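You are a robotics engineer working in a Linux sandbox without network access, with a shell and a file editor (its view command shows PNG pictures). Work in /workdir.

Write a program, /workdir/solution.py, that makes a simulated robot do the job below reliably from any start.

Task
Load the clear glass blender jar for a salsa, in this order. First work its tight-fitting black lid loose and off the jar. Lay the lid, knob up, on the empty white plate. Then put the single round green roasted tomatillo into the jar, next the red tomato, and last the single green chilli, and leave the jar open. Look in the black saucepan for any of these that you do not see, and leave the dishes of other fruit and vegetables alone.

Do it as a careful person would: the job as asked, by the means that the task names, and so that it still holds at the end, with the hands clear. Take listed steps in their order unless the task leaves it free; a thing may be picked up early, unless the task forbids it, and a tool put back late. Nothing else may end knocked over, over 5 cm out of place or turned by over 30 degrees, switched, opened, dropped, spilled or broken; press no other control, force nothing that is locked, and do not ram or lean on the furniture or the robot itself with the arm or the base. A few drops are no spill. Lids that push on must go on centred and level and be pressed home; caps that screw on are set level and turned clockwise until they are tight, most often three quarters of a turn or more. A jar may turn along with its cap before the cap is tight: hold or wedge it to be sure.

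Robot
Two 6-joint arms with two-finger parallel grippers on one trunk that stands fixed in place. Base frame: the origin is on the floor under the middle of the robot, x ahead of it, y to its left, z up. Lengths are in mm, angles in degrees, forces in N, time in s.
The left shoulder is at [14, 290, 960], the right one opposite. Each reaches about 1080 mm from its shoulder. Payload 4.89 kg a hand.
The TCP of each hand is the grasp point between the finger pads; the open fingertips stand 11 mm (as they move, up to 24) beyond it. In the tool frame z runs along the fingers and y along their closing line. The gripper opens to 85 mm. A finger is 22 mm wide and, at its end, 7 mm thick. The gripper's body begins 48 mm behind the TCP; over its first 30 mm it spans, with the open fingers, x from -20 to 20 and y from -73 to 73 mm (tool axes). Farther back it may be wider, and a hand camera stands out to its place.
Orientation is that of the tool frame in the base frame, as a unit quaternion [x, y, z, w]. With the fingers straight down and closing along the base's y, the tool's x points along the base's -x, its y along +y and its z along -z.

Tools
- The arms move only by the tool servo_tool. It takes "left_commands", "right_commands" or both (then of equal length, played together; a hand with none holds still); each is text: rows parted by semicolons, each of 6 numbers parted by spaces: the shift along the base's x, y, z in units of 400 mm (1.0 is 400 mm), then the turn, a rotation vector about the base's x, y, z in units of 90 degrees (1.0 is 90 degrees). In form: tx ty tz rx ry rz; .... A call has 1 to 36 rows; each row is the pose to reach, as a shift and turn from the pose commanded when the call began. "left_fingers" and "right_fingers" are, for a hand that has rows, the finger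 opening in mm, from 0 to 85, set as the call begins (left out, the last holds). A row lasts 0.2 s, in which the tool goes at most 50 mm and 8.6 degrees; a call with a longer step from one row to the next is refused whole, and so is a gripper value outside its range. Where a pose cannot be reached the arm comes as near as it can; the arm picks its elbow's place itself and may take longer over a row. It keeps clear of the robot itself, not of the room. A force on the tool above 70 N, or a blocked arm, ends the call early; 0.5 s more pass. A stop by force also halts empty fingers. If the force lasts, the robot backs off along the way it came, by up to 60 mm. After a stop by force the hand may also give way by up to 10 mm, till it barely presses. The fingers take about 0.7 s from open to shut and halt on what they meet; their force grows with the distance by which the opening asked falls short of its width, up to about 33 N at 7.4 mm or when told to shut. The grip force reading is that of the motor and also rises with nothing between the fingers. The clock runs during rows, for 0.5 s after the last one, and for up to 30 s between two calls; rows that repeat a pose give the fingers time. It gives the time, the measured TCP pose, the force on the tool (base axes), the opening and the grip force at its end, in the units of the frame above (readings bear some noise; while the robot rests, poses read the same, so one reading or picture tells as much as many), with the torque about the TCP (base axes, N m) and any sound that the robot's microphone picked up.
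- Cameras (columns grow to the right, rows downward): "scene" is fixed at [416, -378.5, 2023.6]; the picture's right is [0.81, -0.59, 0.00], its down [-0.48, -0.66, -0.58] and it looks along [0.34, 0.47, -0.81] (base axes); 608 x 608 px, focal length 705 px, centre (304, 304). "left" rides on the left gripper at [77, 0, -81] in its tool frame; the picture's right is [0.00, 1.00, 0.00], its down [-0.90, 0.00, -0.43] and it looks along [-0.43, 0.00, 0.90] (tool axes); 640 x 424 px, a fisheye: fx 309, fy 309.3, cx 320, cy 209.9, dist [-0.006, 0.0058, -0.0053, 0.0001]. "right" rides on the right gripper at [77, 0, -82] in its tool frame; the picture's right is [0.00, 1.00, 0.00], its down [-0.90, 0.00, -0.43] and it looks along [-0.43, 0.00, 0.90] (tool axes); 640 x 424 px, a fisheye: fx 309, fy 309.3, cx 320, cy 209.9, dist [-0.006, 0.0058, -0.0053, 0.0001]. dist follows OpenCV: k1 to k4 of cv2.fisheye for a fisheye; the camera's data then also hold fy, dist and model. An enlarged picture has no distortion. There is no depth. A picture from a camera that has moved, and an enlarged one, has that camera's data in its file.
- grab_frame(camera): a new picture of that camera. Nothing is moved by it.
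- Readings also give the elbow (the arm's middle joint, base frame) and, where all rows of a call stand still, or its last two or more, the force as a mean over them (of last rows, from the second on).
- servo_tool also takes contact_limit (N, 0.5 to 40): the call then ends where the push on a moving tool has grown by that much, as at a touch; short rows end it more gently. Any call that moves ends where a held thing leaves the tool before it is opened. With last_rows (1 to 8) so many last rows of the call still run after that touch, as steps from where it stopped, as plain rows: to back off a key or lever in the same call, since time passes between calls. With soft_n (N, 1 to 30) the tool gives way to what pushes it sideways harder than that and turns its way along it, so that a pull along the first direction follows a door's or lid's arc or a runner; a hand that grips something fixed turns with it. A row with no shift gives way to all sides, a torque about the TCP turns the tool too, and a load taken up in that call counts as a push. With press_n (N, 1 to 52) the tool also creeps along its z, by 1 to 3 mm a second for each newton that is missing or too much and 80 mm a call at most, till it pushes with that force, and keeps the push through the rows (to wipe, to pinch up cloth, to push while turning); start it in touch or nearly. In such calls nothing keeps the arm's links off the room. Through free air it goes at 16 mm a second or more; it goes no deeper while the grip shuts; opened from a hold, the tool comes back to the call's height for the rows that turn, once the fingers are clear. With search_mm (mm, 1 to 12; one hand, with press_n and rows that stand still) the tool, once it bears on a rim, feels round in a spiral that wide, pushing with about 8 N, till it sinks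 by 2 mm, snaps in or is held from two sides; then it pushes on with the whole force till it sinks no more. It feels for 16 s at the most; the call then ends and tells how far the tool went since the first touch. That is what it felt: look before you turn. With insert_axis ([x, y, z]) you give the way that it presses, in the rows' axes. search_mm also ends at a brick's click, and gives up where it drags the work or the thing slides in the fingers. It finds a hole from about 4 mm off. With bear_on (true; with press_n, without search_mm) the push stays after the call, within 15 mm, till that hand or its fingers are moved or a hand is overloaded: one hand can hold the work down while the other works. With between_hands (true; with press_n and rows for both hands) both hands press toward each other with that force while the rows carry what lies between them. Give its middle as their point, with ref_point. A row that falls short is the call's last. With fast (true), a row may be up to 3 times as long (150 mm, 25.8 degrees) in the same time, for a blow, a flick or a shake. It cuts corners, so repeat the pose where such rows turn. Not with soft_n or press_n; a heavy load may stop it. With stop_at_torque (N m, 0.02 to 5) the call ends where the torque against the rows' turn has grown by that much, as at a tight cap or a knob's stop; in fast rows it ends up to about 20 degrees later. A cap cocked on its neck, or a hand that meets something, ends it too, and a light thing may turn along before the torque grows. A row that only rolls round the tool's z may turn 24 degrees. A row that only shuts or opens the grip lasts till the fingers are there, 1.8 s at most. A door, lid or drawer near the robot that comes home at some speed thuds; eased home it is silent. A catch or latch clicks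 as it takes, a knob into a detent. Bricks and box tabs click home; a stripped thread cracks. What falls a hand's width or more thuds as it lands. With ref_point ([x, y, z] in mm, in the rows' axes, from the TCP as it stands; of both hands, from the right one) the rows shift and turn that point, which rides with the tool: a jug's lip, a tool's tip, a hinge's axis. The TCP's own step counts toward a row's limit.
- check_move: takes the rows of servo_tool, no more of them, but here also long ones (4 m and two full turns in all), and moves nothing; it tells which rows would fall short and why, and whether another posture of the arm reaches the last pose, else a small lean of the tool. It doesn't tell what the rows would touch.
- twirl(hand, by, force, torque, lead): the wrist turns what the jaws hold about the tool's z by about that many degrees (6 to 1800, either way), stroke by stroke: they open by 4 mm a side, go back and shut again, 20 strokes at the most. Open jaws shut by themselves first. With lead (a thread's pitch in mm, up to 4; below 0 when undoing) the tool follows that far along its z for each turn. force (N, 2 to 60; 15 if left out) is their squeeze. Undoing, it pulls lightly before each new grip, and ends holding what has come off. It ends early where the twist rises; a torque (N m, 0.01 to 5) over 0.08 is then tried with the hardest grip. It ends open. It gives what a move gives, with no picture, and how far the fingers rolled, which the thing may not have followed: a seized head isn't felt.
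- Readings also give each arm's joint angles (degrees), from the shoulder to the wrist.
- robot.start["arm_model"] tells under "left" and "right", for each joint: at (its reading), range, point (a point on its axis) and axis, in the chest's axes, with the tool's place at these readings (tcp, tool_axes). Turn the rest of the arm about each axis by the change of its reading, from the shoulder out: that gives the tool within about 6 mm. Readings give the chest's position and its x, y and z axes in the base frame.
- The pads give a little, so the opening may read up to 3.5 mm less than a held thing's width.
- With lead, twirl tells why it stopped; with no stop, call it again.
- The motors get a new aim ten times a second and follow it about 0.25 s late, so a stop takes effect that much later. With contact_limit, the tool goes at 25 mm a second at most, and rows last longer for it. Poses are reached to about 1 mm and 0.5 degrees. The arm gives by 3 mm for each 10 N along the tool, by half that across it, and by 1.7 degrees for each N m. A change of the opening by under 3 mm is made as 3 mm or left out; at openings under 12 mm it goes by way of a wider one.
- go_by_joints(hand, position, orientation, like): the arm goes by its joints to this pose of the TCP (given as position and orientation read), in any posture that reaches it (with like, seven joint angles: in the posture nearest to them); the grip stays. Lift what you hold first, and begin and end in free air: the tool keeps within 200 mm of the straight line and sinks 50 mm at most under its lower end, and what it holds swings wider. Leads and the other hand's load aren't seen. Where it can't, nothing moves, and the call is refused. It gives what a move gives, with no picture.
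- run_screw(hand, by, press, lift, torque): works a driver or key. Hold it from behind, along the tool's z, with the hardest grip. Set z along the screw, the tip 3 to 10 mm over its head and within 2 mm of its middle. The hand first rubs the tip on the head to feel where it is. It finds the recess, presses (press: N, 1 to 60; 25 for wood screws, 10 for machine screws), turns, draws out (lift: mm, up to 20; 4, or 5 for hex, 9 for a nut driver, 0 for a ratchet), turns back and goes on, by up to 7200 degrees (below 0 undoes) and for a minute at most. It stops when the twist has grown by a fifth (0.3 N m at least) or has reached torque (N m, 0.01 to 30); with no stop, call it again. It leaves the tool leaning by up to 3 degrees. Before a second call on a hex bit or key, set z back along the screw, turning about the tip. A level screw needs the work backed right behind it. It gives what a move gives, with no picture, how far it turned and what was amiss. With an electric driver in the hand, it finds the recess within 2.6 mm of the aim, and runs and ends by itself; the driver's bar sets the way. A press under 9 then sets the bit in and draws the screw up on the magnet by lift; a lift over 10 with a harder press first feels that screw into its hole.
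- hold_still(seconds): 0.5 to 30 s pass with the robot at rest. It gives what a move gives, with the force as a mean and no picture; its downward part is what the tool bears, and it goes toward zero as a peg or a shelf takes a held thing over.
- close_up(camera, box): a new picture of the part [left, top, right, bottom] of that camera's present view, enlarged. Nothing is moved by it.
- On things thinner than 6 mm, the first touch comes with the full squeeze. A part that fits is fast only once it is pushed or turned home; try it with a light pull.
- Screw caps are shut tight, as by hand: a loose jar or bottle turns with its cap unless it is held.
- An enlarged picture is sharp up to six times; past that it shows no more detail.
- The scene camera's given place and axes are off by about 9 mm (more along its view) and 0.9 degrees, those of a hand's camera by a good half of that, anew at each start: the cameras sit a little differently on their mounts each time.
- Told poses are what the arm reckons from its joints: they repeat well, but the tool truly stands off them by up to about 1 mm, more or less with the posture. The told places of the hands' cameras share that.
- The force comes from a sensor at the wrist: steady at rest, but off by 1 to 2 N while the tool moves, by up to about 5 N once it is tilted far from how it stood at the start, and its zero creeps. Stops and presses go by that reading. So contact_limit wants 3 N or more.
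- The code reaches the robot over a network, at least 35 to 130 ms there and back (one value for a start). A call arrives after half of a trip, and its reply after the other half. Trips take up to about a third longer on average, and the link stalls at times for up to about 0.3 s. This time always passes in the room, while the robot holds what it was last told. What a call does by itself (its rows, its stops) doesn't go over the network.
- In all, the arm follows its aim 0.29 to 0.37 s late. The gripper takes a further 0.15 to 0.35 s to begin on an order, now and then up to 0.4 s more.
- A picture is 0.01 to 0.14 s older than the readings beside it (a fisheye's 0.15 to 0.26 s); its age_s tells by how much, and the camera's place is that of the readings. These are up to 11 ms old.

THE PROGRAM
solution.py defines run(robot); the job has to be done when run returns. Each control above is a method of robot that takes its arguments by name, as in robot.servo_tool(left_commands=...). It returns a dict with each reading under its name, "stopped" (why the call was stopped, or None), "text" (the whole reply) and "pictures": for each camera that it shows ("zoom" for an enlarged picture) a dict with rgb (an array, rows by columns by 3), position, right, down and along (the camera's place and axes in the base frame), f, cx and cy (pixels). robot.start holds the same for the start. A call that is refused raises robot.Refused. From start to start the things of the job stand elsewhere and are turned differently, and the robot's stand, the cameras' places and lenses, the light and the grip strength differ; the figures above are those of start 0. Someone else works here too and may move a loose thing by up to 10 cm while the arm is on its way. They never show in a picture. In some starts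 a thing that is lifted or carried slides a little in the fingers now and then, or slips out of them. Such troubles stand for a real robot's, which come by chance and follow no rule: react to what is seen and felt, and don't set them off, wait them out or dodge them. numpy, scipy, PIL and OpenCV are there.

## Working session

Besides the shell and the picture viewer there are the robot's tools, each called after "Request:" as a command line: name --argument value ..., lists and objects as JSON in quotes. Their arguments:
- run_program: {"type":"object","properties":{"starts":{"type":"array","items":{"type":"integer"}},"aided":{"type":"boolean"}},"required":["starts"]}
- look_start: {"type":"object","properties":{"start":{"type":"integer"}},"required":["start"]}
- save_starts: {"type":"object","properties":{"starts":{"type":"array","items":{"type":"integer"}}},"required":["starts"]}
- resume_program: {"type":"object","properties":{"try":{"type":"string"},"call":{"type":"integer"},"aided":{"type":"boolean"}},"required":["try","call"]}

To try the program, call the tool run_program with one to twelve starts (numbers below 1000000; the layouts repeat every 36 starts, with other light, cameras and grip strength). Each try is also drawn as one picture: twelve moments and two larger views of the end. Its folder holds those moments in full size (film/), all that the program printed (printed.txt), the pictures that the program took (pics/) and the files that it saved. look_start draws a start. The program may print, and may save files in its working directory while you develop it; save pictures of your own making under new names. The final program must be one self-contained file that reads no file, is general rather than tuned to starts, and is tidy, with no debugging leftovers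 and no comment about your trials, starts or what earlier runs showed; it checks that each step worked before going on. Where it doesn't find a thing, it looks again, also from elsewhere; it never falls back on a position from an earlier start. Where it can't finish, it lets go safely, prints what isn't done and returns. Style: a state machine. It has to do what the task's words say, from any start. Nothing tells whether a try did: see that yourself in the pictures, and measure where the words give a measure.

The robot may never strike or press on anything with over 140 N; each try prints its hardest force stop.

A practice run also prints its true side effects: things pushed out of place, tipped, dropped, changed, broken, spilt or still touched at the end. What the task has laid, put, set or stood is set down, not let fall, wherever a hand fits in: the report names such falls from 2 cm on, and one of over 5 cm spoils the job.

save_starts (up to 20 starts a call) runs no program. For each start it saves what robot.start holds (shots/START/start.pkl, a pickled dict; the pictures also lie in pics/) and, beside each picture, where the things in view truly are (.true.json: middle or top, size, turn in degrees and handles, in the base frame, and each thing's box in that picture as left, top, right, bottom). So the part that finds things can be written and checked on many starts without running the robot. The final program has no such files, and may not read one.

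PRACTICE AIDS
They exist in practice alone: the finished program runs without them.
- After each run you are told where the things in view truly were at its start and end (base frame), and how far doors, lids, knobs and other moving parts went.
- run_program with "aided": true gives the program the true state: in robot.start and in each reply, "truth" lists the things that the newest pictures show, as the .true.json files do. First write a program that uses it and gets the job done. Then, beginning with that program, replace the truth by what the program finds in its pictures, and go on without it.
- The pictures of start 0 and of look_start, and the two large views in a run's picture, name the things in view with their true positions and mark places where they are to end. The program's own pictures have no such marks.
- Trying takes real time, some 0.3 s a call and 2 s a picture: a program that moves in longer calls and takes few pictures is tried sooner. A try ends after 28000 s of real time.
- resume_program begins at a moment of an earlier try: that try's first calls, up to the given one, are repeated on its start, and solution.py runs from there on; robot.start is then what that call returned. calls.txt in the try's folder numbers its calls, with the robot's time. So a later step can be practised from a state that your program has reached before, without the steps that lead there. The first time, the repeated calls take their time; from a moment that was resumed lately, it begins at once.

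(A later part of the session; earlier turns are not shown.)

View /workdir/view/m2.png

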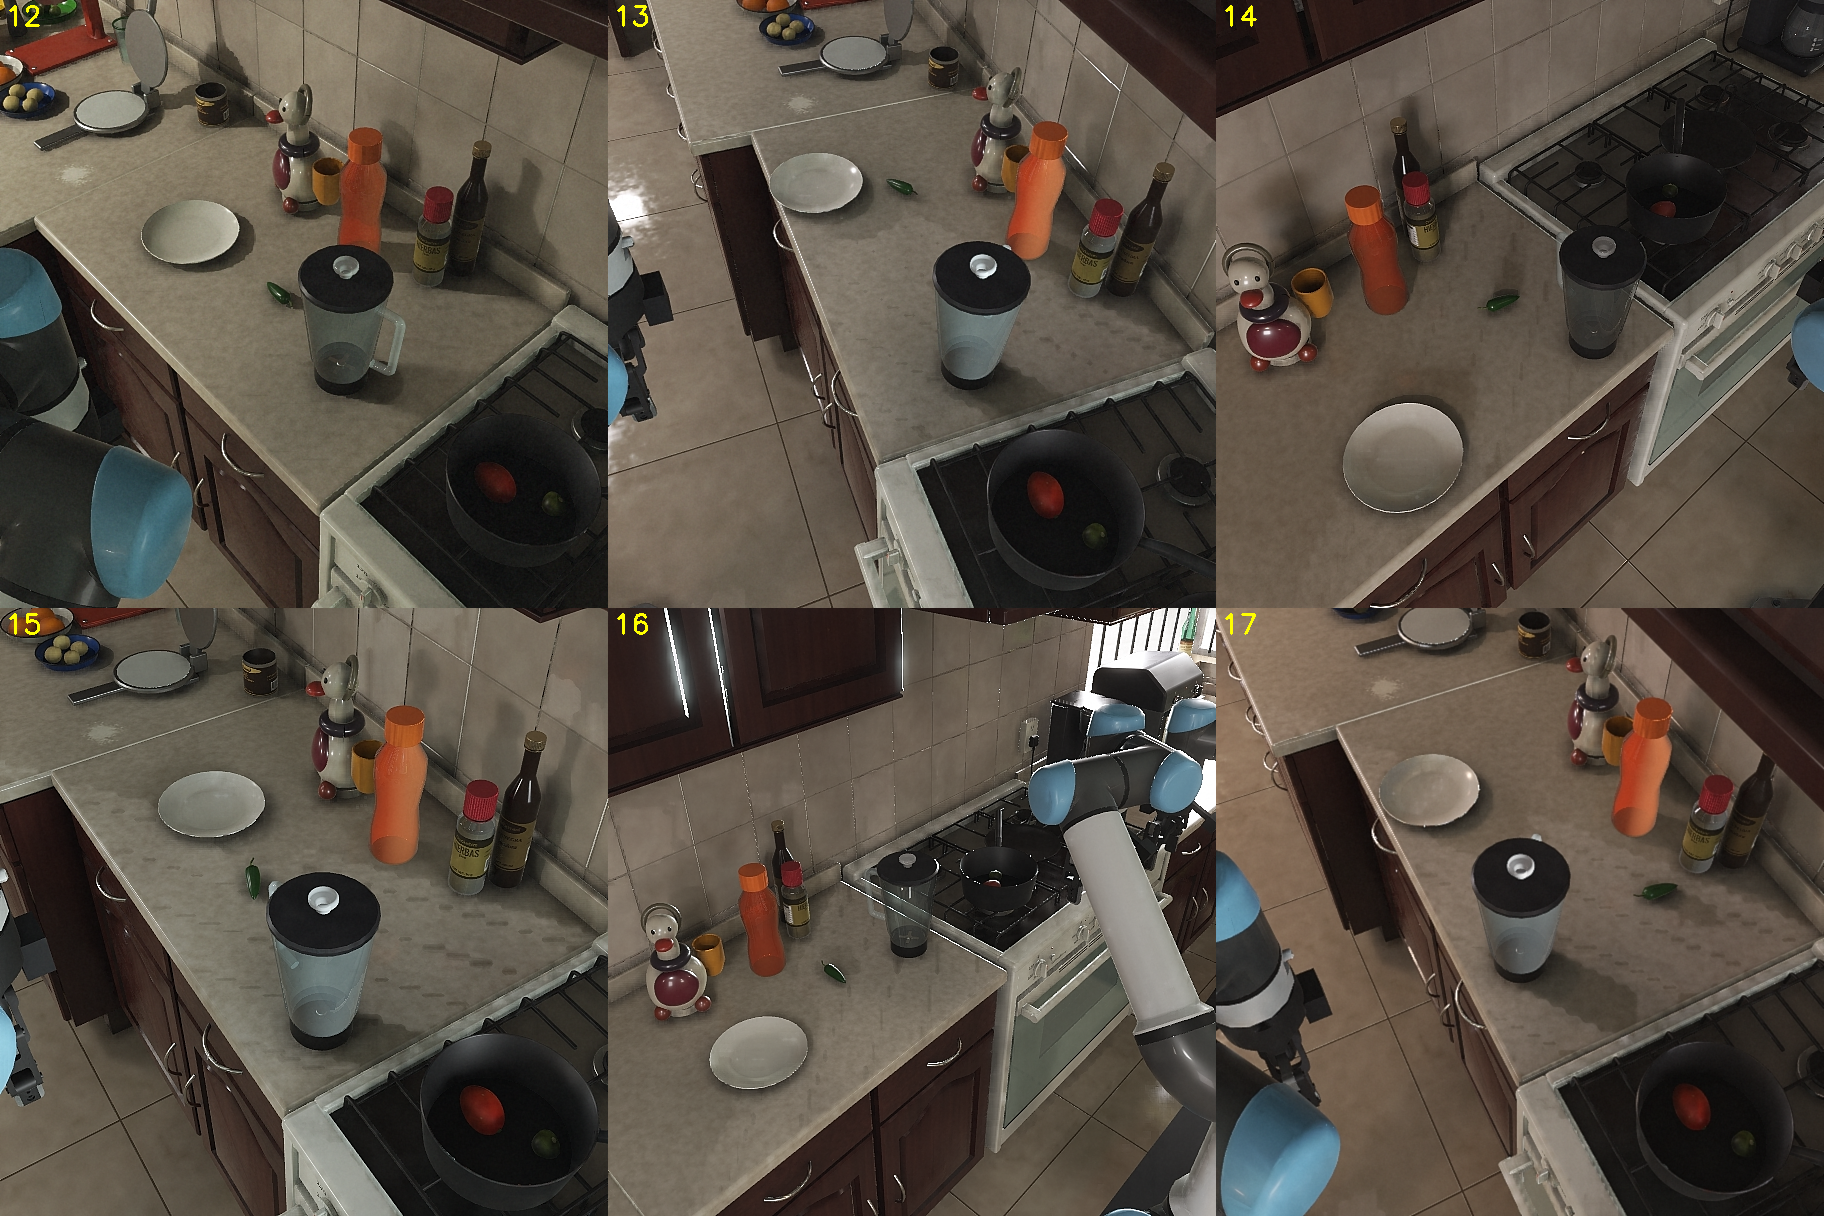

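View /workdir/view/m3.png

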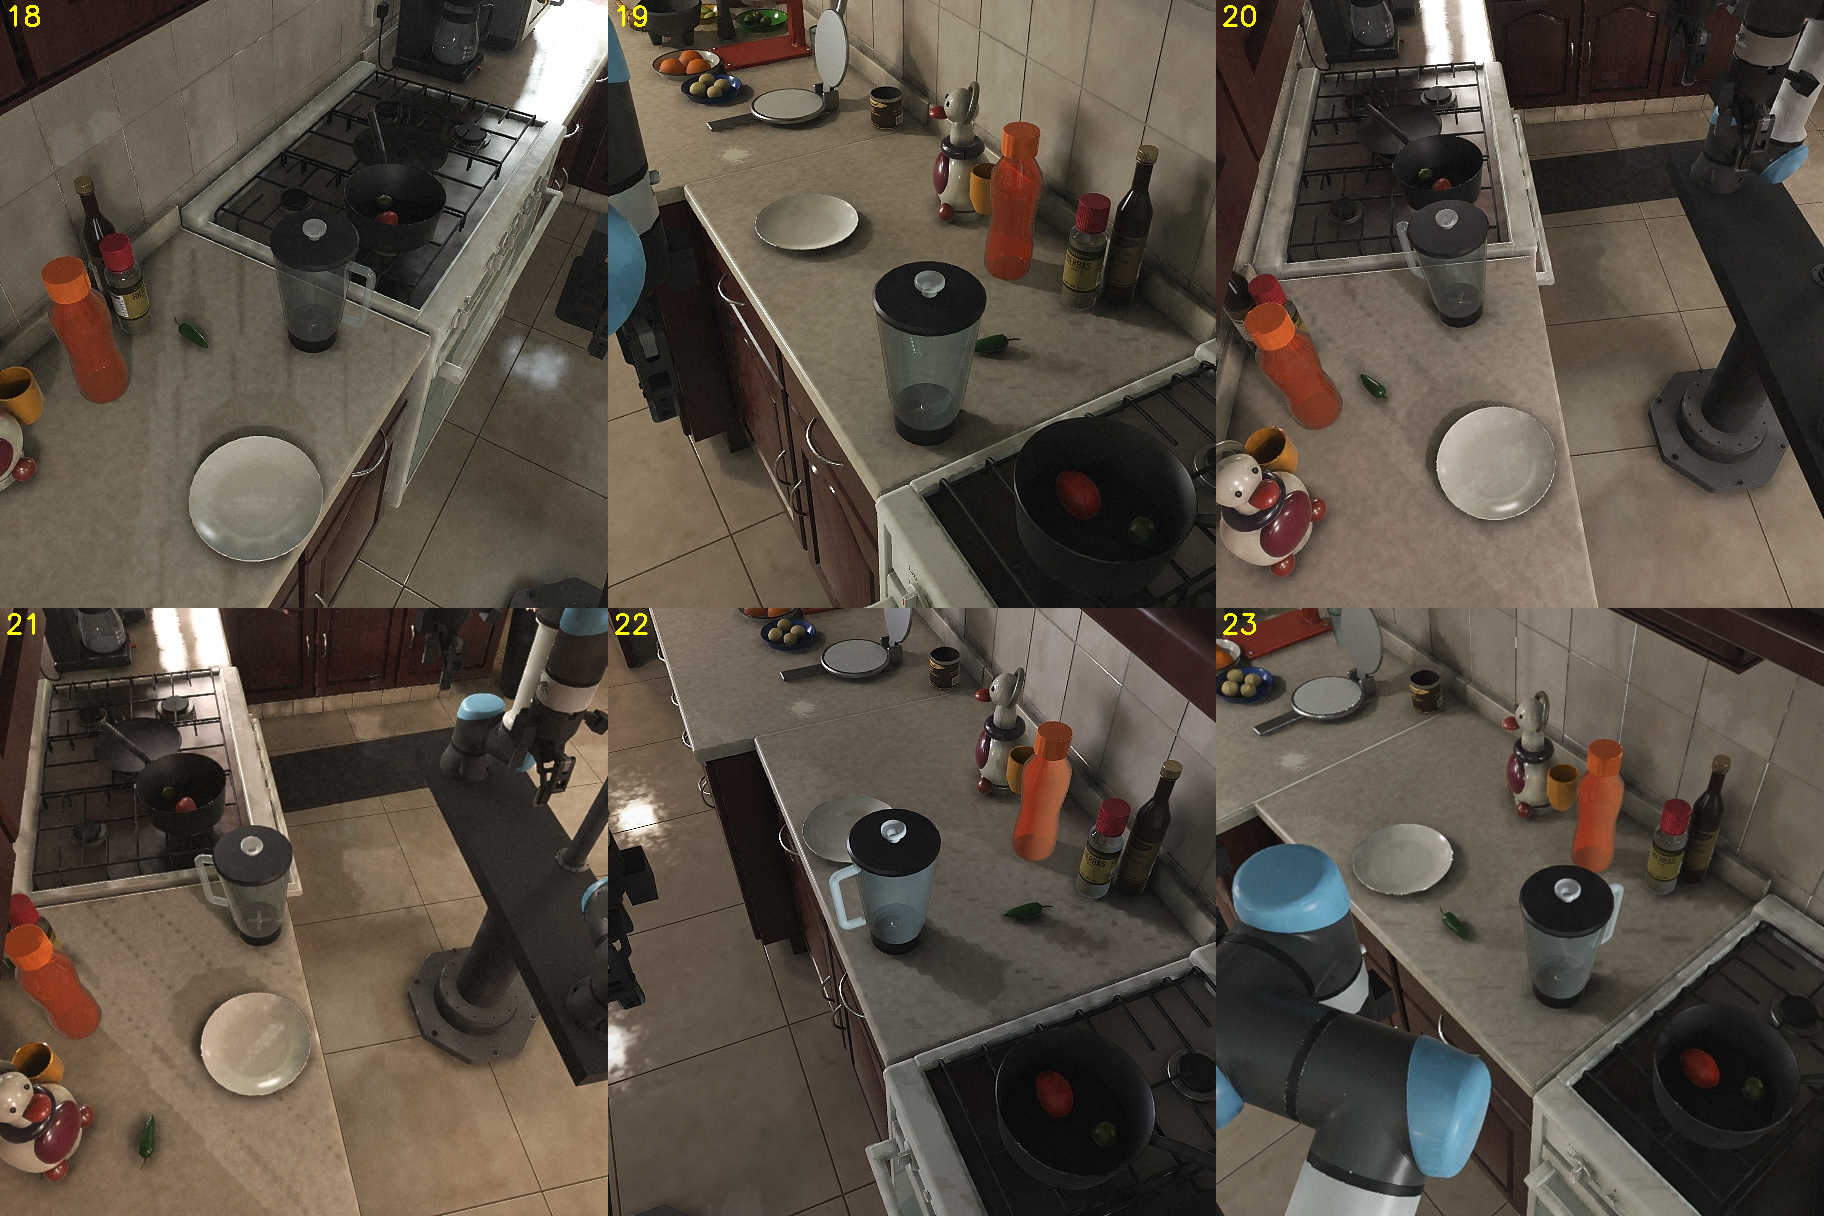

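View /workdir/view/m4.png

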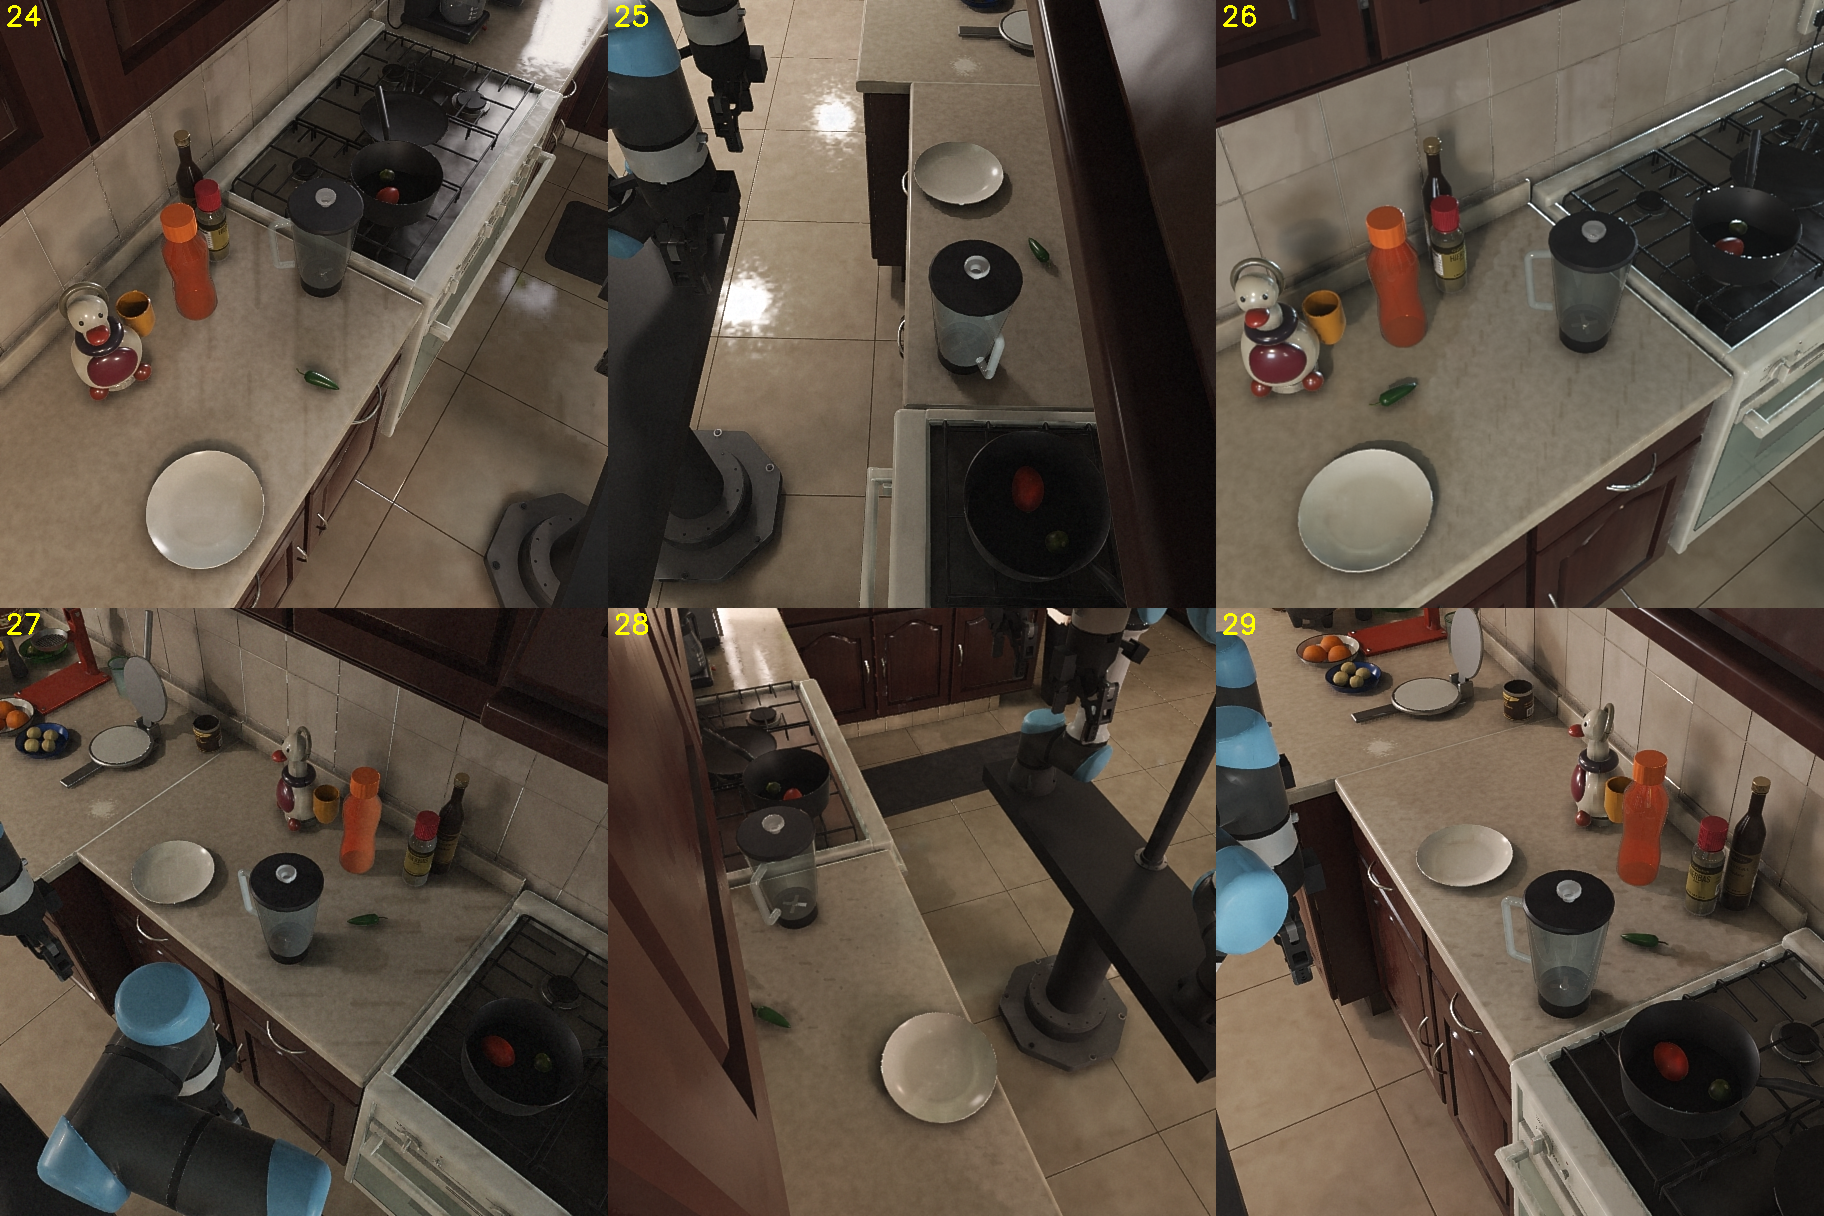

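View /workdir/view/m5.png

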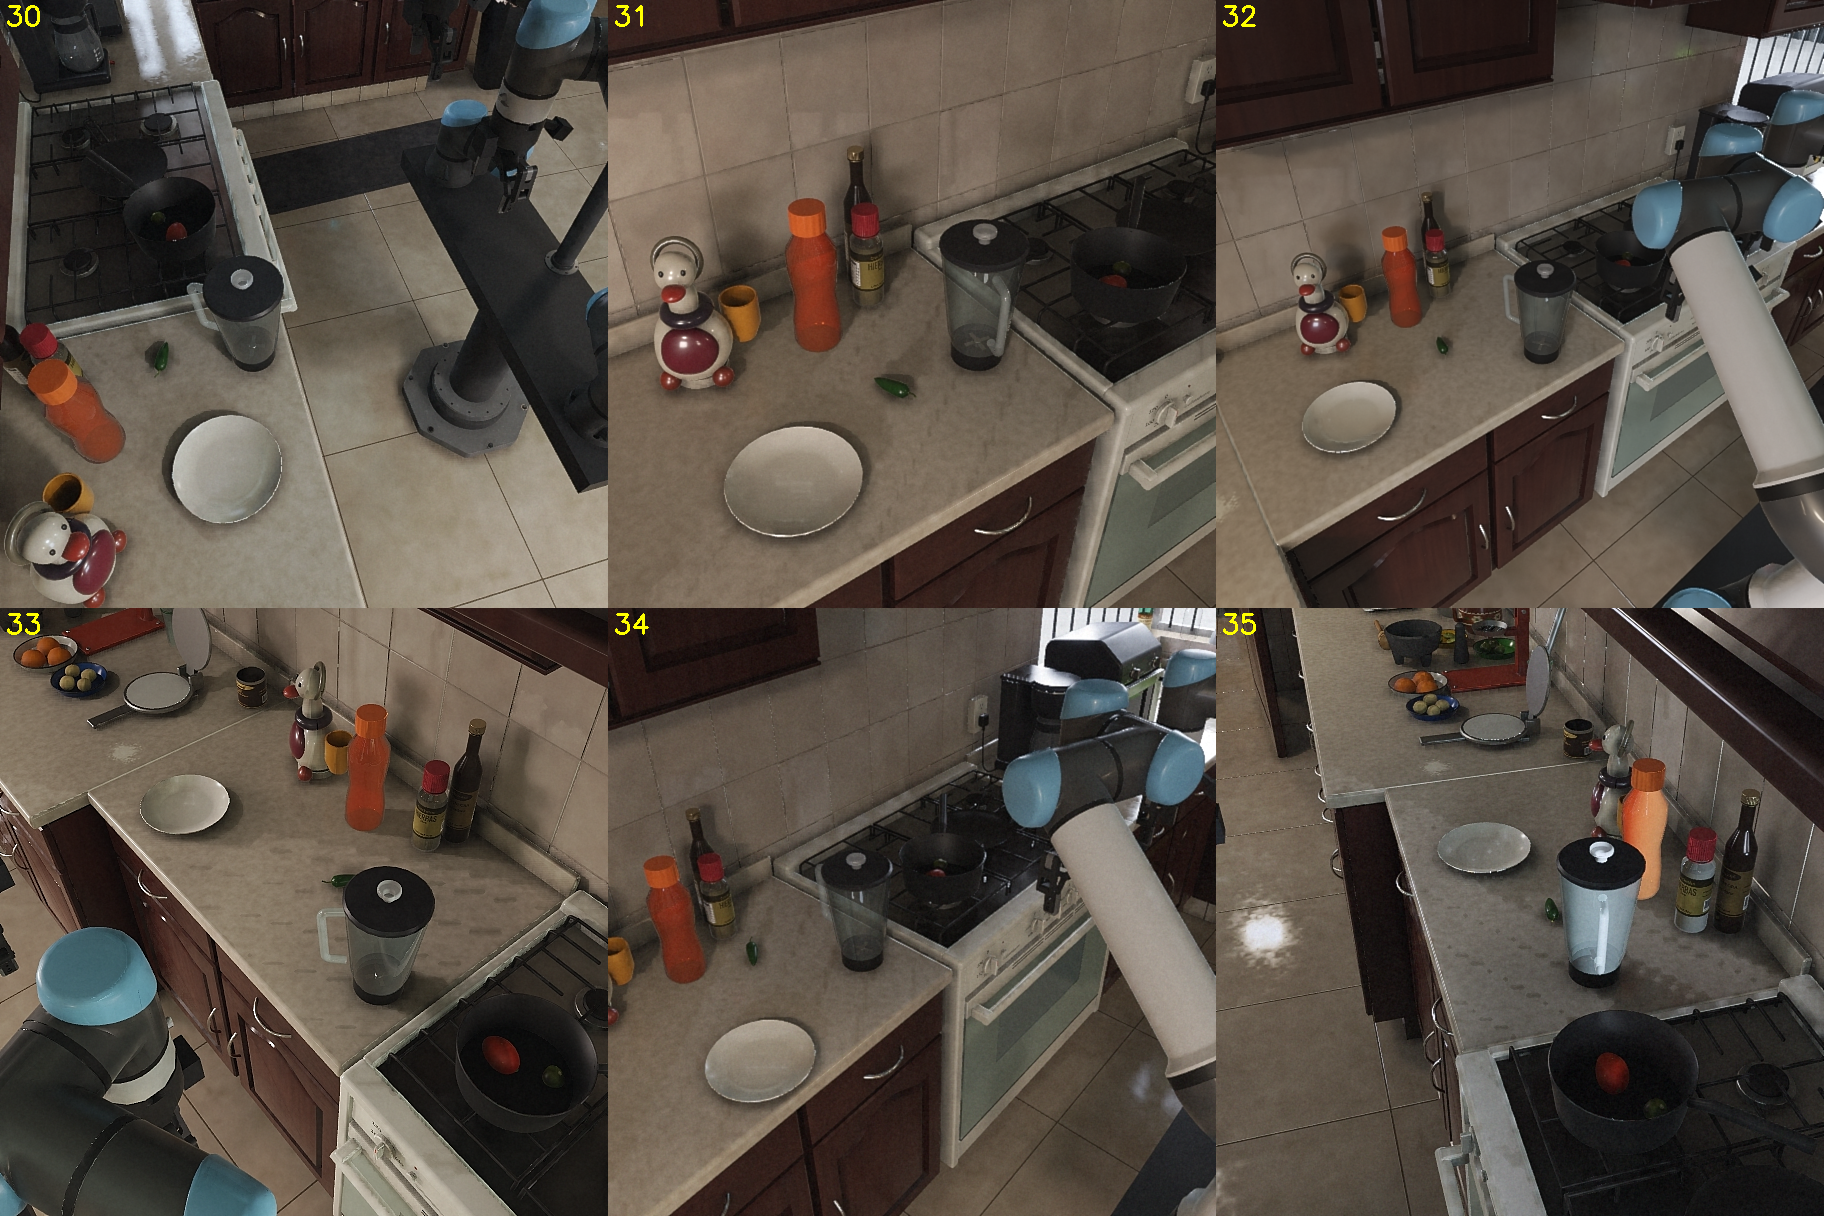

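```bash
cd /workdir; cat > dev/util.py <<'E'
import pickle,numpy as np,json,cv2
def start(i): return pickle.load(open(f'/workdir/shots/{i}/start.pkl','rb'))
def truth(i):
    T={}
    for c in ('scene','left','right'):
        for t in json.load(open(f'/workdir/shots/{i}/pics/000_{c}.true.json'))['things']: T.setdefault(t['name'],t)
    return T
def off(i):
    t=np.array(truth(i)['plum tomato']['centre'])-[851,-205,972]
    return np.round(t/50)*50
def ray(p,u,v):
    d=np.array(p['along'])+np.array(p['right'])*(u-p['cx'])/p['f']+np.array(p['down'])*(v-p['cy'])/p['f']
    return d/np.linalg.norm(d)
def tri(obs):
    A=np.zeros((3,3));b=np.zeros(3);L=[]
    for i,u,v in obs:
        p=start(i)['pictures']['scene'];o=p['position']-off(i);d=ray(p,u,v)
        M=np.eye(3)-np.outer(d,d);A+=M;b+=M@o;L.append((M,o))
    x=np.linalg.solve(A,b)
    return x.round(),[round(np.linalg.norm(M@(x-o))) for M,o in L]
E
cd dev; python3 -c "
from util import *
print('cab corner',tri([(4,292,57),(16,295,85),(8,342,75),(32,337,80),(34,212,52),(3,430,22),(12,498,63),(33,547,64),(23,527,65)]))
print('orange top',tri([(0,385,108),(3,263,143),(31,198,207-0),(26,170,213),(19,413,128),(18,63,266),(24,177,209)]))
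print('orange top',tri([(0,385,108),(3,263,143),(26,170,213),(19,413,128),(18,63,266),(24,177,209)]))
print('spice top',tri([(0,454,172),(3,352,200),(26,229,201),(19,486,199),(18,116,240),(24,207,185)]))
print('vinegar top',tri([(0,504,127),(3,394,142),(26,217,141),(19,541,149),(18,84,181),(24,181,133)]))
print('duck beak',tri([(0,297,76),(3,152,134),(26,39,319),(19,329,113),(24,101,336),(31,65,294)]))
print('duck foot',tri([(0,310,165),(3,177,236),(26,98,382),(19,338,213),(24,141,372),(31,115,377)]))
print('counter corner',tri([(0,314,495),(3,255,572),(26,515,380),(19,271,499),(24,420,302),(18,430,335)]))
print('counter left',tri([(0,66,163),(19,78,188),(12,36,217),(33,88,186),(8,173,563)]))
print('stove back',tri([(0,585,290),(3,490,289),(26,312,181),(18,180,208),(33,577,270)]))
for i in range(36): print(i,off(i)[:2],np.array(truth(i)['blender lid']['centre'][:2])-off(i)[:2],np.array(truth(i)['enamel plate']['centre'][:2])-off(i)[:2],np.array(truth(i)['jalapeno chilli']['centre'][:2])-off(i)[:2], start(i)['left_position'],start(i)['right_position'],truth(i)['blender jar']['size'],truth(i)['jalapeno chilli']['size'])
"
```

```text
cab corner (array([ 995.,   -2., 1526.]), [29, 15, 6, 9, 19, 15, 13, 21, 16])
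orange top (array([1083.,  340., 1212.]), [16, 2, 34, 73, 31, 47, 84])
orange top (array([1089.,  348., 1206.]), [15, 1, 62, 30, 36, 95])
spice top (array([1142.,  206., 1126.]), [16, 1, 61, 29, 34, 92])
vinegar top (array([1214.,  180., 1209.]), [16, 2, 60, 29, 36, 92])
duck beak (array([1054.,  572., 1152.]), [14, 5, 97, 35, 70, 24])
duck foot (array([1052.,  525.,  955.]), [13, 12, 94, 36, 67, 26])
counter corner (array([647., -26., 891.]), [23, 21, 17, 1, 29, 21])
counter left (array([662., 926., 897.]), [26, 16, 17, 25, 9])
stove back (array([1269.,  -25.,  971.]), [22, 19, 23, 10, 41])
0 [50.  0.] [972.  99.] [799. 638.] [886. 270.] [345.8, 176.6, 1386.9] [375.8, -96.9, 1326.3] [194.0, 146.0, 235.0] [75.0, 28.0, 26.0]
1 [0. 0.] [709. 139.] [845. 348.] [870.  38.] [359.5, 145.6, 1325.7] [353.4, -159.4, 1326.3] [194.0, 146.0, 235.0] [75.0, 28.0, 26.0]
2 [  0. -50.] [727. 178.] [809. 429.] [969. 358.] [351.9, 162.8, 1326.1] [358.2, -148.5, 1362.2] [194.0, 146.0, 235.0] [75.0, 28.0, 26.0]
3 [50.  0.] [865. 202.] [818. 440.] [1038.  172.] [331.9, 201.1, 1370.1] [363.2, -137.2, 1378.4] [194.0, 146.0, 235.0] [75.0, 28.0, 26.0]
4 [0. 0.] [854. 298.] [765. 709.] [994. 487.] [314.3, 227.5, 1383.8] [387.4, -19.6, 1326.6] [194.0, 146.0, 235.0] [75.0, 28.0, 26.0]
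5 [0. 0.] [820.  91.] [795. 455.] [853. 258.] [341.9, 183.6, 1381.7] [361.1, -144.2, 1326.1] [194.0, 146.0, 235.0] [75.0, 28.0, 26.0]
6 [50.  0.] [929. 182.] [773. 550.] [909. 320.] [337.6, 191.2, 1326.3] [368.7, -119.4, 1326.2] [194.0, 146.0, 235.0] [75.0, 28.0, 26.0]
7 [-50. -50.] [754.  95.] [841. 471.] [1000.  270.] [362.8, 138.7, 1325.9] [364.8, -132.7, 1326.0] [194.0, 146.0, 235.0] [75.0, 28.0, 26.0]
8 [0. 0.] [832. 147.] [861. 685.] [899. 408.] [384.9, 277.3, 1326.1] [370.4, -118.1, 1326.4] [194.0, 146.0, 235.0] [75.0, 28.0, 26.0]
9 [0. 0.] [877. 131.] [877. 702.] [917. 322.] [345.6, 177.0, 1325.8] [382.2, -65.4, 1325.9] [194.0, 146.0, 235.0] [75.0, 28.0, 26.0]
10 [0. 0.] [777. 120.] [865. 536.] [1015.   31.] [338.9, 188.9, 1367.8] [366.4, -127.7, 1326.7] [194.0, 146.0, 235.0] [75.0, 28.0, 26.0]
11 [0. 0.] [848. 183.] [786. 616.] [1041.  200.] [320.5, 219.5, 1326.5] [373.3, -104.6, 1326.3] [194.0, 146.0, 235.0] [75.0, 28.0, 26.0]
12 [ 50. -50.] [859. 140.] [876. 631.] [900. 371.] [337.3, 193.1, 1326.0] [374.2, -104.3, 1325.9] [194.0, 146.0, 235.0] [75.0, 28.0, 26.0]
13 [0. 0.] [863.  87.] [746. 662.] [919. 596.] [341.3, 184.2, 1326.2] [382.0, -66.7, 1326.0] [194.0, 146.0, 235.0] [75.0, 28.0, 26.0]
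14 [0. 0.] [745. 113.] [786. 548.] [936. 184.] [343.0, 181.3, 1325.6] [374.0, -102.2, 1365.2] [194.0, 146.0, 235.0] [75.0, 28.0, 26.0]
15 [  0. -50.] [777.  68.] [879. 625.] [841. 387.] [337.0, 191.2, 1326.1] [354.4, -159.0, 1358.8] [194.0, 146.0, 235.0] [75.0, 28.0, 26.0]
16 [  0. -50.] [903.  65.] [873. 566.] [949. 277.] [364.0, 135.1, 1384.8] [362.5, -138.9, 1325.5] [194.0, 146.0, 235.0] [75.0, 28.0, 26.0]
17 [0. 0.] [755. 173.] [764. 623.] [1061.  191.] [333.7, 198.6, 1364.2] [382.4, -65.0, 1325.5] [194.0, 146.0, 235.0] [75.0, 28.0, 26.0]
18 [-50. -50.] [853.  88.] [749. 432.] [1039.  219.] [349.3, 168.7, 1326.3] [367.8, -123.2, 1326.3] [194.0, 146.0, 235.0] [75.0, 28.0, 26.0]
19 [-50. -50.] [775.  53.] [826. 630.] [944. 144.] [364.7, 132.1, 1358.7] [348.8, -170.8, 1326.6] [194.0, 146.0, 235.0] [75.0, 28.0, 26.0]
20 [  0. -50.] [828. 112.] [784. 473.] [1013.  287.] [364.7, 133.6, 1326.4] [369.3, -117.0, 1326.4] [194.0, 146.0, 235.0] [75.0, 28.0, 26.0]
21 [50.  0.] [724. 124.] [773. 396.] [985. 528.] [322.0, 216.4, 1326.0] [379.8, -80.1, 1349.6] [194.0, 146.0, 235.0] [75.0, 28.0, 26.0]
22 [0. 0.] [759. 211.] [769. 502.] [1002.  163.] [344.8, 176.9, 1325.6] [382.4, -69.8, 1370.6] [194.0, 146.0, 235.0] [75.0, 28.0, 26.0]
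23 [  0. -50.] [826.  89.] [797. 536.] [770. 318.] [346.8, 173.8, 1326.0] [374.7, -98.9, 1326.8] [194.0, 146.0, 235.0] [75.0, 28.0, 26.0]
24 [0. 0.] [880.  37.] [782. 593.] [740. 261.] [335.1, 195.9, 1325.7] [356.5, -153.8, 1325.5] [194.0, 146.0, 235.0] [75.0, 28.0, 26.0]
25 [-50. -50.] [763.  82.] [768. 561.] [930. 336.] [351.1, 164.8, 1325.8] [370.1, -116.3, 1364.8] [194.0, 146.0, 235.0] [75.0, 28.0, 26.0]
26 [50.  0.] [897. 125.] [815. 643.] [984. 487.] [331.3, 202.8, 1326.0] [382.3, -66.6, 1362.2] [194.0, 146.0, 235.0] [75.0, 28.0, 26.0]
27 [  -0. -200.] [797. 298.] [768. 665.] [964. 208.] [350.0, 168.4, 1326.1] [347.5, -172.6, 1326.1] [194.0, 146.0, 235.0] [75.0, 28.0, 26.0]
28 [ -50. -150.] [917.  97.] [747. 551.] [1011.  352.] [371.9, 112.4, 1373.6] [361.4, -140.6, 1354.0] [194.0, 146.0, 235.0] [75.0, 28.0, 26.0]
29 [   0. -100.] [797.  44.] [802. 486.] [995.  96.] [377.5, 90.3, 1326.2] [337.1, -192.2, 1378.6] [194.0, 146.0, 235.0] [75.0, 28.0, 26.0]
30 [50.  0.] [733. 118.] [834. 362.] [930.  80.] [353.8, 160.6, 1325.7] [366.9, -127.2, 1383.0] [194.0, 146.0, 235.0] [75.0, 28.0, 26.0]
31 [0. 0.] [906.  72.] [819. 494.] [913. 260.] [354.8, 156.9, 1371.5] [363.0, -136.9, 1326.0] [194.0, 146.0, 235.0] [75.0, 28.0, 26.0]
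32 [  0. -50.] [762. 183.] [850. 689.] [944. 390.] [349.7, 168.6, 1326.1] [380.1, -71.7, 1326.2] [194.0, 146.0, 235.0] [75.0, 28.0, 26.0]
33 [50.  0.] [824.  59.] [806. 715.] [950. 293.] [326.4, 210.2, 1326.3] [363.9, -134.5, 1326.5] [194.0, 146.0, 235.0] [75.0, 28.0, 26.0]
34 [50.  0.] [835.  72.] [759. 434.] [1032.  232.] [350.4, 165.7, 1358.6] [355.0, -156.3, 1325.1] [194.0, 146.0, 235.0] [75.0, 28.0, 26.0]
35 [50.  0.] [933. 104.] [828. 554.] [907. 303.] [345.9, 177.1, 1325.8] [373.7, -102.7, 1326.5] [194.0, 146.0, 235.0] [75.0, 28.0, 26.0]
```

```bash
cd /workdir; cat > dev/lib0.py <<'E'
import numpy as np, time
from scipy.spatial.transform import Rotation as Rot
Z=np.array([0,0,1.])
def unit(v):
    v=np.asarray(v,float); return v/np.linalg.norm(v)
def orient(az,pitch,roll=0):
    """z heads to azimuth az, pitch below horizontal; roll 0: camera underneath / toward the robot"""
    a,p=np.radians([az,pitch])
    z=np.array([np.cos(a)*np.cos(p),np.sin(a)*np.cos(p),-np.sin(p)])
    y=np.array([-np.sin(a),np.cos(a),0])
    return np.c_[np.cross(y,z),y,z]@Rot.from_euler('z',roll,degrees=True).as_matrix()
def ik(hand,p,R):
    s=1 if hand=='left' else -1
    B=np.array([60,420*s,960.]);z=R[:,2];W=p-242*z-B
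    r=np.hypot(W[0],W[1]);phi=np.arctan2(W[1],W[0])+s*np.arcsin(134/r)
    u=np.array([np.cos(phi),np.sin(phi),0]);n=np.array([-u[1],u[0],0])
    e=unit(np.cross(z,n));w=W-100*e;a,h=w@u,w[2];d=np.hypot(a,h)
    c=(d*d-425**2-392**2)/(2*425*392)
    if abs(c)>1: return None,d
    q4=np.arccos(c);q2=np.arctan2(a,h)-np.arctan2(392*np.sin(q4),425+392*np.cos(q4))
    q5=q2+q4+np.arctan2(e[2],e@u);q6=np.arccos(-s*z@n)
    x=R[:,0];q7=np.arctan2(np.cross(-e,x)@z,-e@x)*-s
    return np.degrees([-s*phi,q2,0,q4,q5,q6,q7]),d
class Bot:
    def __init__(s,robot):
        s.r=robot;s.last=robot.start;s.truth={};s.note(robot.start)
    def note(s,r):
        s.last=r
        t=r.get('truth')
        if t:
            for x in (t['things'] if isinstance(t,dict) and 'things' in t else t):
                if isinstance(x,dict): s.truth[x['name']]=x
        return r
    def pose(s,h):
        return np.array(s.last[h+'_position']),Rot.from_quat(s.last[h+'_orientation']).as_matrix()
    def F(s,h): return np.array(s.last[h+'_wrist_force'])
    def move(s,h,p=None,R=None,fingers=None,step=45,astep=8,hold=0,**kw):
        p0,R0=s.pose(h)
        p=p0 if p is None else np.asarray(p,float);R=R0 if R is None else R
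        rv=Rot.from_matrix(R@R0.T).as_rotvec(degrees=True)
        n=max(1,int(np.ceil(max(np.linalg.norm(p-p0)/step,np.linalg.norm(rv)/astep))))
        if n+hold>36:
            f=(36-hold)/n*0.999
            s.move(h,p0+(p-p0)*f,Rot.from_rotvec(rv*f,degrees=True).as_matrix()@R0,fingers,step,astep,**kw)
            return s.move(h,p,R,None,step,astep,hold,**kw)
        rows=[np.r_[(p-p0)/400,rv/90]*min(1,(i+1)/n) for i in range(n+hold)]
        a={h+'_commands':';'.join(' '.join('%.5f'%v for v in r) for r in rows)}
        if fingers is not None: a[h+'_fingers']=fingers
        r=s.note(s.r.servo_tool(**a,**kw))
        s.show(h,p)
        return r
    def show(s,h,p=None):
        r=s.last
        print(h,'t',r['clock'],'p',r[h+'_position'],'err',None if p is None else round(np.linalg.norm(p-s.pose(h)[0]),1),'F',r[h+'_wrist_force'],'T',r[h+'_wrist_torque'],'op',r[h+'_opening'],r[h+'_grip_force'],'stop',r['stopped'])
    def grab(s,c):
        r=s.r.grab_frame(camera=c); t=s.last; s.note(r); s.last={**t,**r}; return r['pictures'][c]
    def tr(s,*names):
        for n in names:
            t=s.truth.get(n); print('   ',n,t and (t['centre'],t['yaw'],t['tilt']))
E
cat > dev/e1.py <<'E'
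def run(robot):
    b=Bot(robot)
    print(robot.start.keys()); print(robot.start['truth'])
    for h in ('left','right'): print(ik(h,*b.pose(h)),robot.start[h+'_joint angles'])
    k=np.array(b.truth['blender lid']['handles'][0])
    r=b.move('left',k+[-80,0,90],orient(-20,70,0))
    print(r.keys(),r['text'],list(r['pictures']))
    print(ik('left',*b.pose('left')))
    b.grab('left')
    r=robot.grab_frame(camera='scene'); print(r.keys(), r['text'])
    bx=b.truth['blender jar']['box']
    r=b.move('left',k+[0,0,40],orient(-20,90,0))
    b.grab('left')
    b.move('left',k+[0,0,-3],step=10)
    b.grab('left')
    b.move('left',fingers=0,hold=5)
    for i in range(8):
        b.move('left',b.pose('left')[0]+[0,0,3],hold=2)
        b.grab('scene');b.tr('blender lid','blender jar')
E
cat dev/lib0.py dev/e1.py > solution.py
```

```text
(no output)
```

Request:
run_program --starts '[1]' --aided true

```text
start 1: the program crashed; ended at 2 s after 3 calls; force stops 0; side effects: none; picture: runs/003_start1/film.png
truly, at the start (base frame, mm): blender jar middle [710.0, 115.0, 1017.0], turned -87.0 degrees; blender lid middle [709.0, 139.0, 1150.0], turned -87.0 degrees; enamel plate middle [845.0, 348.0, 911.0], turned 84.0 degrees; roasted tomatillo middle [889.0, -285.0, 964.0], turned -93.0 degrees; plum tomato middle [851.0, -205.0, 972.0], turned -95.0 degrees; jalapeno chilli middle [870.0, 38.0, 911.0], turned 110.0 degrees
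truly, at the end (base frame, mm): blender jar middle [710.0, 115.0, 1017.0], turned -87.0 degrees; blender lid middle [709.0, 139.0, 1150.0], turned -87.0 degrees; enamel plate middle [845.0, 348.0, 911.0], turned 84.0 degrees; roasted tomatillo middle [889.0, -285.0, 964.0], turned -93.0 degrees; plum tomato middle [851.0, -205.0, 972.0], turned -95.0 degrees; jalapeno chilli middle [870.0, 38.0, 911.0], turned 110.0 degrees; blender rotor middle [709.0, 139.0, 928.0], turned to -0.0 degrees (shut 0.0, open 360.0)
truly, parts that move: blender rotor turns from 0 (shut) to 360 (open) degrees: -0 at the start, -0 to -0 on the way, -0 at the end
 50.0, 50.0], 'yaw': -95.0, 'tilt': 67, 'foot_top_z': [939.0, 1005.0]}, {'name': 'jalapeno chilli', 'centre': [870.0, 38.0, 911.0], 'size': [75.0, 28.0, 26.0], 'yaw': 110.0, 'tilt': 6, 'foot_top_z': [894.0, 928.0]}]
(array([23.13873433, -8.24196765,  0.        , 69.71735057, 61.41488889,
       89.84965749, 23.02406345]), np.float64(670.6663251708651)) [23.1, -8.2, 0.0, 69.7, 61.4, 89.8, 23.1]
(array([ 21.64536777, -10.04669064,   0.        ,  71.08485063,
        61.03815998,  90.        ,  21.64536777]), np.float64(665.0576142756705)) [21.6, -10.0, 0.0, 71.1, 61.1, 90.0, 21.6]
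left t 2.1 p [628.8, 138.8, 1258.0] err 0.3 F [-0.1, -0.2, 0.3] T [0.01, 0.0, 0.04] op 85.1 0.0 stop None
dict_keys(['stopped', 'text', 'clock', 'left_position', 'left_orientation', 'left_wrist_force', 'left_wrist_torque', 'left_opening', 'left_grip_force', 'left_joint angles', 'left_elbow', 'right_position', 'right_orientation', 'right_wrist_force', 'right_wrist_torque', 'right_opening', 'right_grip_force', 'right_joint angles', 'right_elbow', "left joints allow a turn about the tool's z of", 'chest position', 'chest axes', 'truth', 'pictures']) clock: 2.1
left_position: [628.8, 138.8, 1258.0]
left_orientation: [0.168, 0.971, -0.031, 0.168]
left_wrist_force: [-0.1, -0.2, 0.3]
left_wrist_torque: [0.01, 0.0, 0.04]
left_opening: 85.1
left_grip_force: 0.0
left_joint angles: [13.2, 7.8, 0.0, 71.8, 99.1, 87.6, -6.1]
left_elbow: [114.0, 400.0, 1381.0]
right_position: [353.1, -159.5, 1326.4]
right_orientation: [0.0, 1.0, 0.0, 0.0]
right_wrist_force: [0.0, 0.0, -0.1]
right_wrist_torque: [0.0, 0.01, -0.01]
right_opening: 85.1
right_grip_force: 0.0
right_joint angles: [21.6, -10.1, 0.0, 71.1, 61.1, 90.0, 21.6]
right_elbow: [-11.7, -440.9, 1378.1]
left joints allow a turn about the tool's z of: [160.0, -180.0]
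chest position: [-0.2, 0.2, 960.1]
chest axes: [[1.0, 0.0, 0.0001], [0.0, 1.0, 0.0], [-0.0001, 0.0, 1.0]] []
(array([13.184754  ,  7.76326135,  0.        , 71.75096063, 99.04578541,
       87.62015618, -6.03757273]), np.float64(662.2913821207461))
dict_keys(['stopped', 'text', 'taken', 'truth', 'pictures']) taken
Traceback (most recent call last):
  File "solution.py", line 70, in run
    bx=b.truth['blender jar']['box']
       ~~~~~~~~~~~~~~~~~~~~~~^^^^^^^
KeyError: 'box'
```

```bash
cd /workdir; sed -i "/bx=b.truth/d; /robot.start.keys/d; /r.keys()/d" dev/e1.py; cat dev/lib0.py dev/e1.py > solution.py
```

```text
(no output)
```

Request:
run_program --starts '[1]' --aided true

```text
start 1: the program ran to its end; ended at 20 s after 23 calls; force stops 0; side effects: blender jar/cap is still touched; picture: runs/004_start1/film.png
truly, at the start (base frame, mm): blender jar middle [710.0, 115.0, 1017.0], turned -87.0 degrees; blender lid middle [709.0, 139.0, 1150.0], turned -87.0 degrees; enamel plate middle [845.0, 348.0, 911.0], turned 84.0 degrees; roasted tomatillo middle [889.0, -285.0, 964.0], turned -93.0 degrees; plum tomato middle [851.0, -205.0, 972.0], turned -95.0 degrees; jalapeno chilli middle [870.0, 38.0, 911.0], turned 110.0 degrees
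truly, at the end (base frame, mm): blender jar middle [712.0, 115.0, 1035.0], turned -87.0 degrees; blender lid middle [711.0, 138.0, 1168.0], turned -87.0 degrees; enamel plate middle [845.0, 348.0, 911.0], turned 84.0 degrees; roasted tomatillo middle [889.0, -285.0, 964.0], turned -93.0 degrees; plum tomato middle [851.0, -205.0, 972.0], turned -95.0 degrees; jalapeno chilli middle [870.0, 38.0, 911.0], turned 110.0 degrees; blender rotor middle [711.0, 139.0, 946.0], turned to -0.0 degrees (shut 0.0, open 360.0); lid middle [1066.0, 245.0, 1168.0], turned 180.0 degrees; water bottle middle [1066.0, 245.0, 1040.0], turned 180.0 degrees; lid middle [1121.0, 100.0, 1089.0], turned -70.0 degrees
truly, parts that move: blender rotor turns from 0 (shut) to 360 (open) degrees: -0 at the start, -0 to -0 on the way, -0 at the end; pot drawer slides from 0 (shut) to 350 (open) mm: 0 at the start, 0 to 0 on the way, 0 at the end
(670.6663251708651)) [23.1, -8.2, 0.0, 69.7, 61.4, 89.8, 23.1]
(array([ 21.64536777, -10.04669064,   0.        ,  71.08485063,
        61.03815998,  90.        ,  21.64536777]), np.float64(665.0576142756705)) [21.6, -10.0, 0.0, 71.1, 61.1, 90.0, 21.6]
left t 2.1 p [628.8, 138.8, 1258.0] err 0.3 F [-0.1, -0.2, 0.3] T [0.01, 0.0, 0.04] op 85.1 0.0 stop None
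(array([13.184754  ,  7.76326135,  0.        , 71.75096063, 99.04578541,
       87.62015618, -6.03757273]), np.float64(662.2913821207461))
left t 3.6 p [709.7, 139.4, 1207.4] err 1.0 F [0.2, -0.1, 0.6] T [0.03, 0.03, 0.01] op 85.1 0.0 stop None
left t 5.5 p [708.4, 139.3, 1165.3] err 0.7 F [0.6, -0.2, 0.4] T [0.01, 0.09, 0.01] op 85.1 0.1 stop None
left t 8.5 p [707.7, 139.8, 1171.5] err 6.3 F [-0.3, 2.5, 12.2] T [0.02, 0.19, -0.02] op 39.6 19.2 stop None
left t 9.9 p [708.0, 139.4, 1171.6] err 2.9 F [-1.0, 2.0, 6.3] T [0.02, 0.16, -0.01] op 39.6 19.0 stop None
    blender lid ([710.0, 139.0, 1150.0], -87.0, 0)
    blender jar ([711.0, 115.0, 1018.0], -87.0, 0)
left t 11.3 p [708.3, 138.5, 1171.6] err 3.1 F [-0.4, 1.7, 0.8] T [0.08, 0.05, 0.01] op 39.6 18.6 stop None
    blender lid ([710.0, 138.0, 1150.0], -87.0, 0)
    blender jar ([711.0, 115.0, 1018.0], -87.0, 0)
left t 12.7 p [708.5, 138.5, 1171.6] err 3.0 F [0.1, 0.4, -7.6] T [0.04, 0.08, 0.0] op 39.6 19.3 stop None
    blender lid ([710.0, 138.0, 1150.0], -87.0, 0)
    blender jar ([711.0, 115.0, 1018.0], -87.0, 0)
left t 14.1 p [708.5, 138.8, 1174.6] err 0.3 F [0.0, -0.2, -8.6] T [0.09, 0.01, 0.0] op 39.6 18.4 stop None
    blender lid ([710.0, 138.0, 1154.0], -87.0, 0)
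    blender jar ([711.0, 115.0, 1021.0], -87.0, 0)
left t 15.5 p [708.3, 138.5, 1180.2] err 2.6 F [0.3, -0.2, -9.0] T [0.1, 0.08, 0.0] op 39.6 18.7 stop None
    blender lid ([710.0, 138.0, 1159.0], -87.0, 0)
    blender jar ([711.0, 115.0, 1026.0], -87.0, 0)
left t 17.0 p [708.9, 138.6, 1183.2] err 0.6 F [0.7, -0.3, -9.4] T [0.11, 0.12, -0.01] op 39.6 18.7 stop None
    blender lid ([711.0, 138.0, 1162.0], -87.0, 0)
    blender jar ([712.0, 115.0, 1029.0], -87.0, 0)
left t 18.4 p [708.7, 138.5, 1186.5] err 0.4 F [0.5, -0.6, -9.3] T [0.15, 0.07, 0.0] op 39.6 18.6 stop None
    blender lid ([710.0, 138.0, 1165.0], -87.0, 0)
    blender jar ([711.0, 115.0, 1032.0], -87.0, 0)
left t 19.8 p [709.1, 138.5, 1189.5] err 0.4 F [0.5, -0.3, -9.4] T [0.12, 0.09, -0.01] op 39.6 18.9 stop None
    blender lid ([711.0, 138.0, 1168.0], -87.0, 0)
    blender jar ([712.0, 115.0, 1035.0], -87.0, 0)
```

```bash
cd /workdir; ls runs/004_start1 runs/004_start1/pics runs/004_start1/film; cat runs/004_start1/calls.txt | cut -c1-150 | head -12
```

```text
runs/004_start1:
calls.txt
film
film.png
pics
printed.txt
solution.py

runs/004_start1/film:
00_0s.png
01_5s.png
02_10s.png
03_11s.png
04_13s.png
05_14s.png
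06_14s.png
07_16s.png
08_17s.png
09_18s.png
10_20s.png
11_20s.png

runs/004_start1/pics:
000_left.json
000_left.png
000_right.json
000_right.png
000_scene.json
000_scene.png
002_left.json
002_left.png
004_left.json
004_left.png
007_left.json
007_left.png
010_scene.json
010_scene.png
012_scene.json
012_scene.png
014_scene.json
014_scene.png
016_scene.json
016_scene.png
018_scene.json
018_scene.png
020_scene.json
020_scene.png
022_scene.json
022_scene.png
024_scene.json
024_scene.png
1 2.1 s servo_tool
2 2.2 s grab_frame
3 3.6 s servo_tool
4 3.7 s grab_frame
5 5.5 s servo_tool
6 5.6 s grab_frame
7 8.5 s servo_tool
8 9.9 s servo_tool
9 9.9 s grab_frame
10 11.3 s servo_tool
11 11.4 s grab_frame
12 12.7 s servo_tool
```

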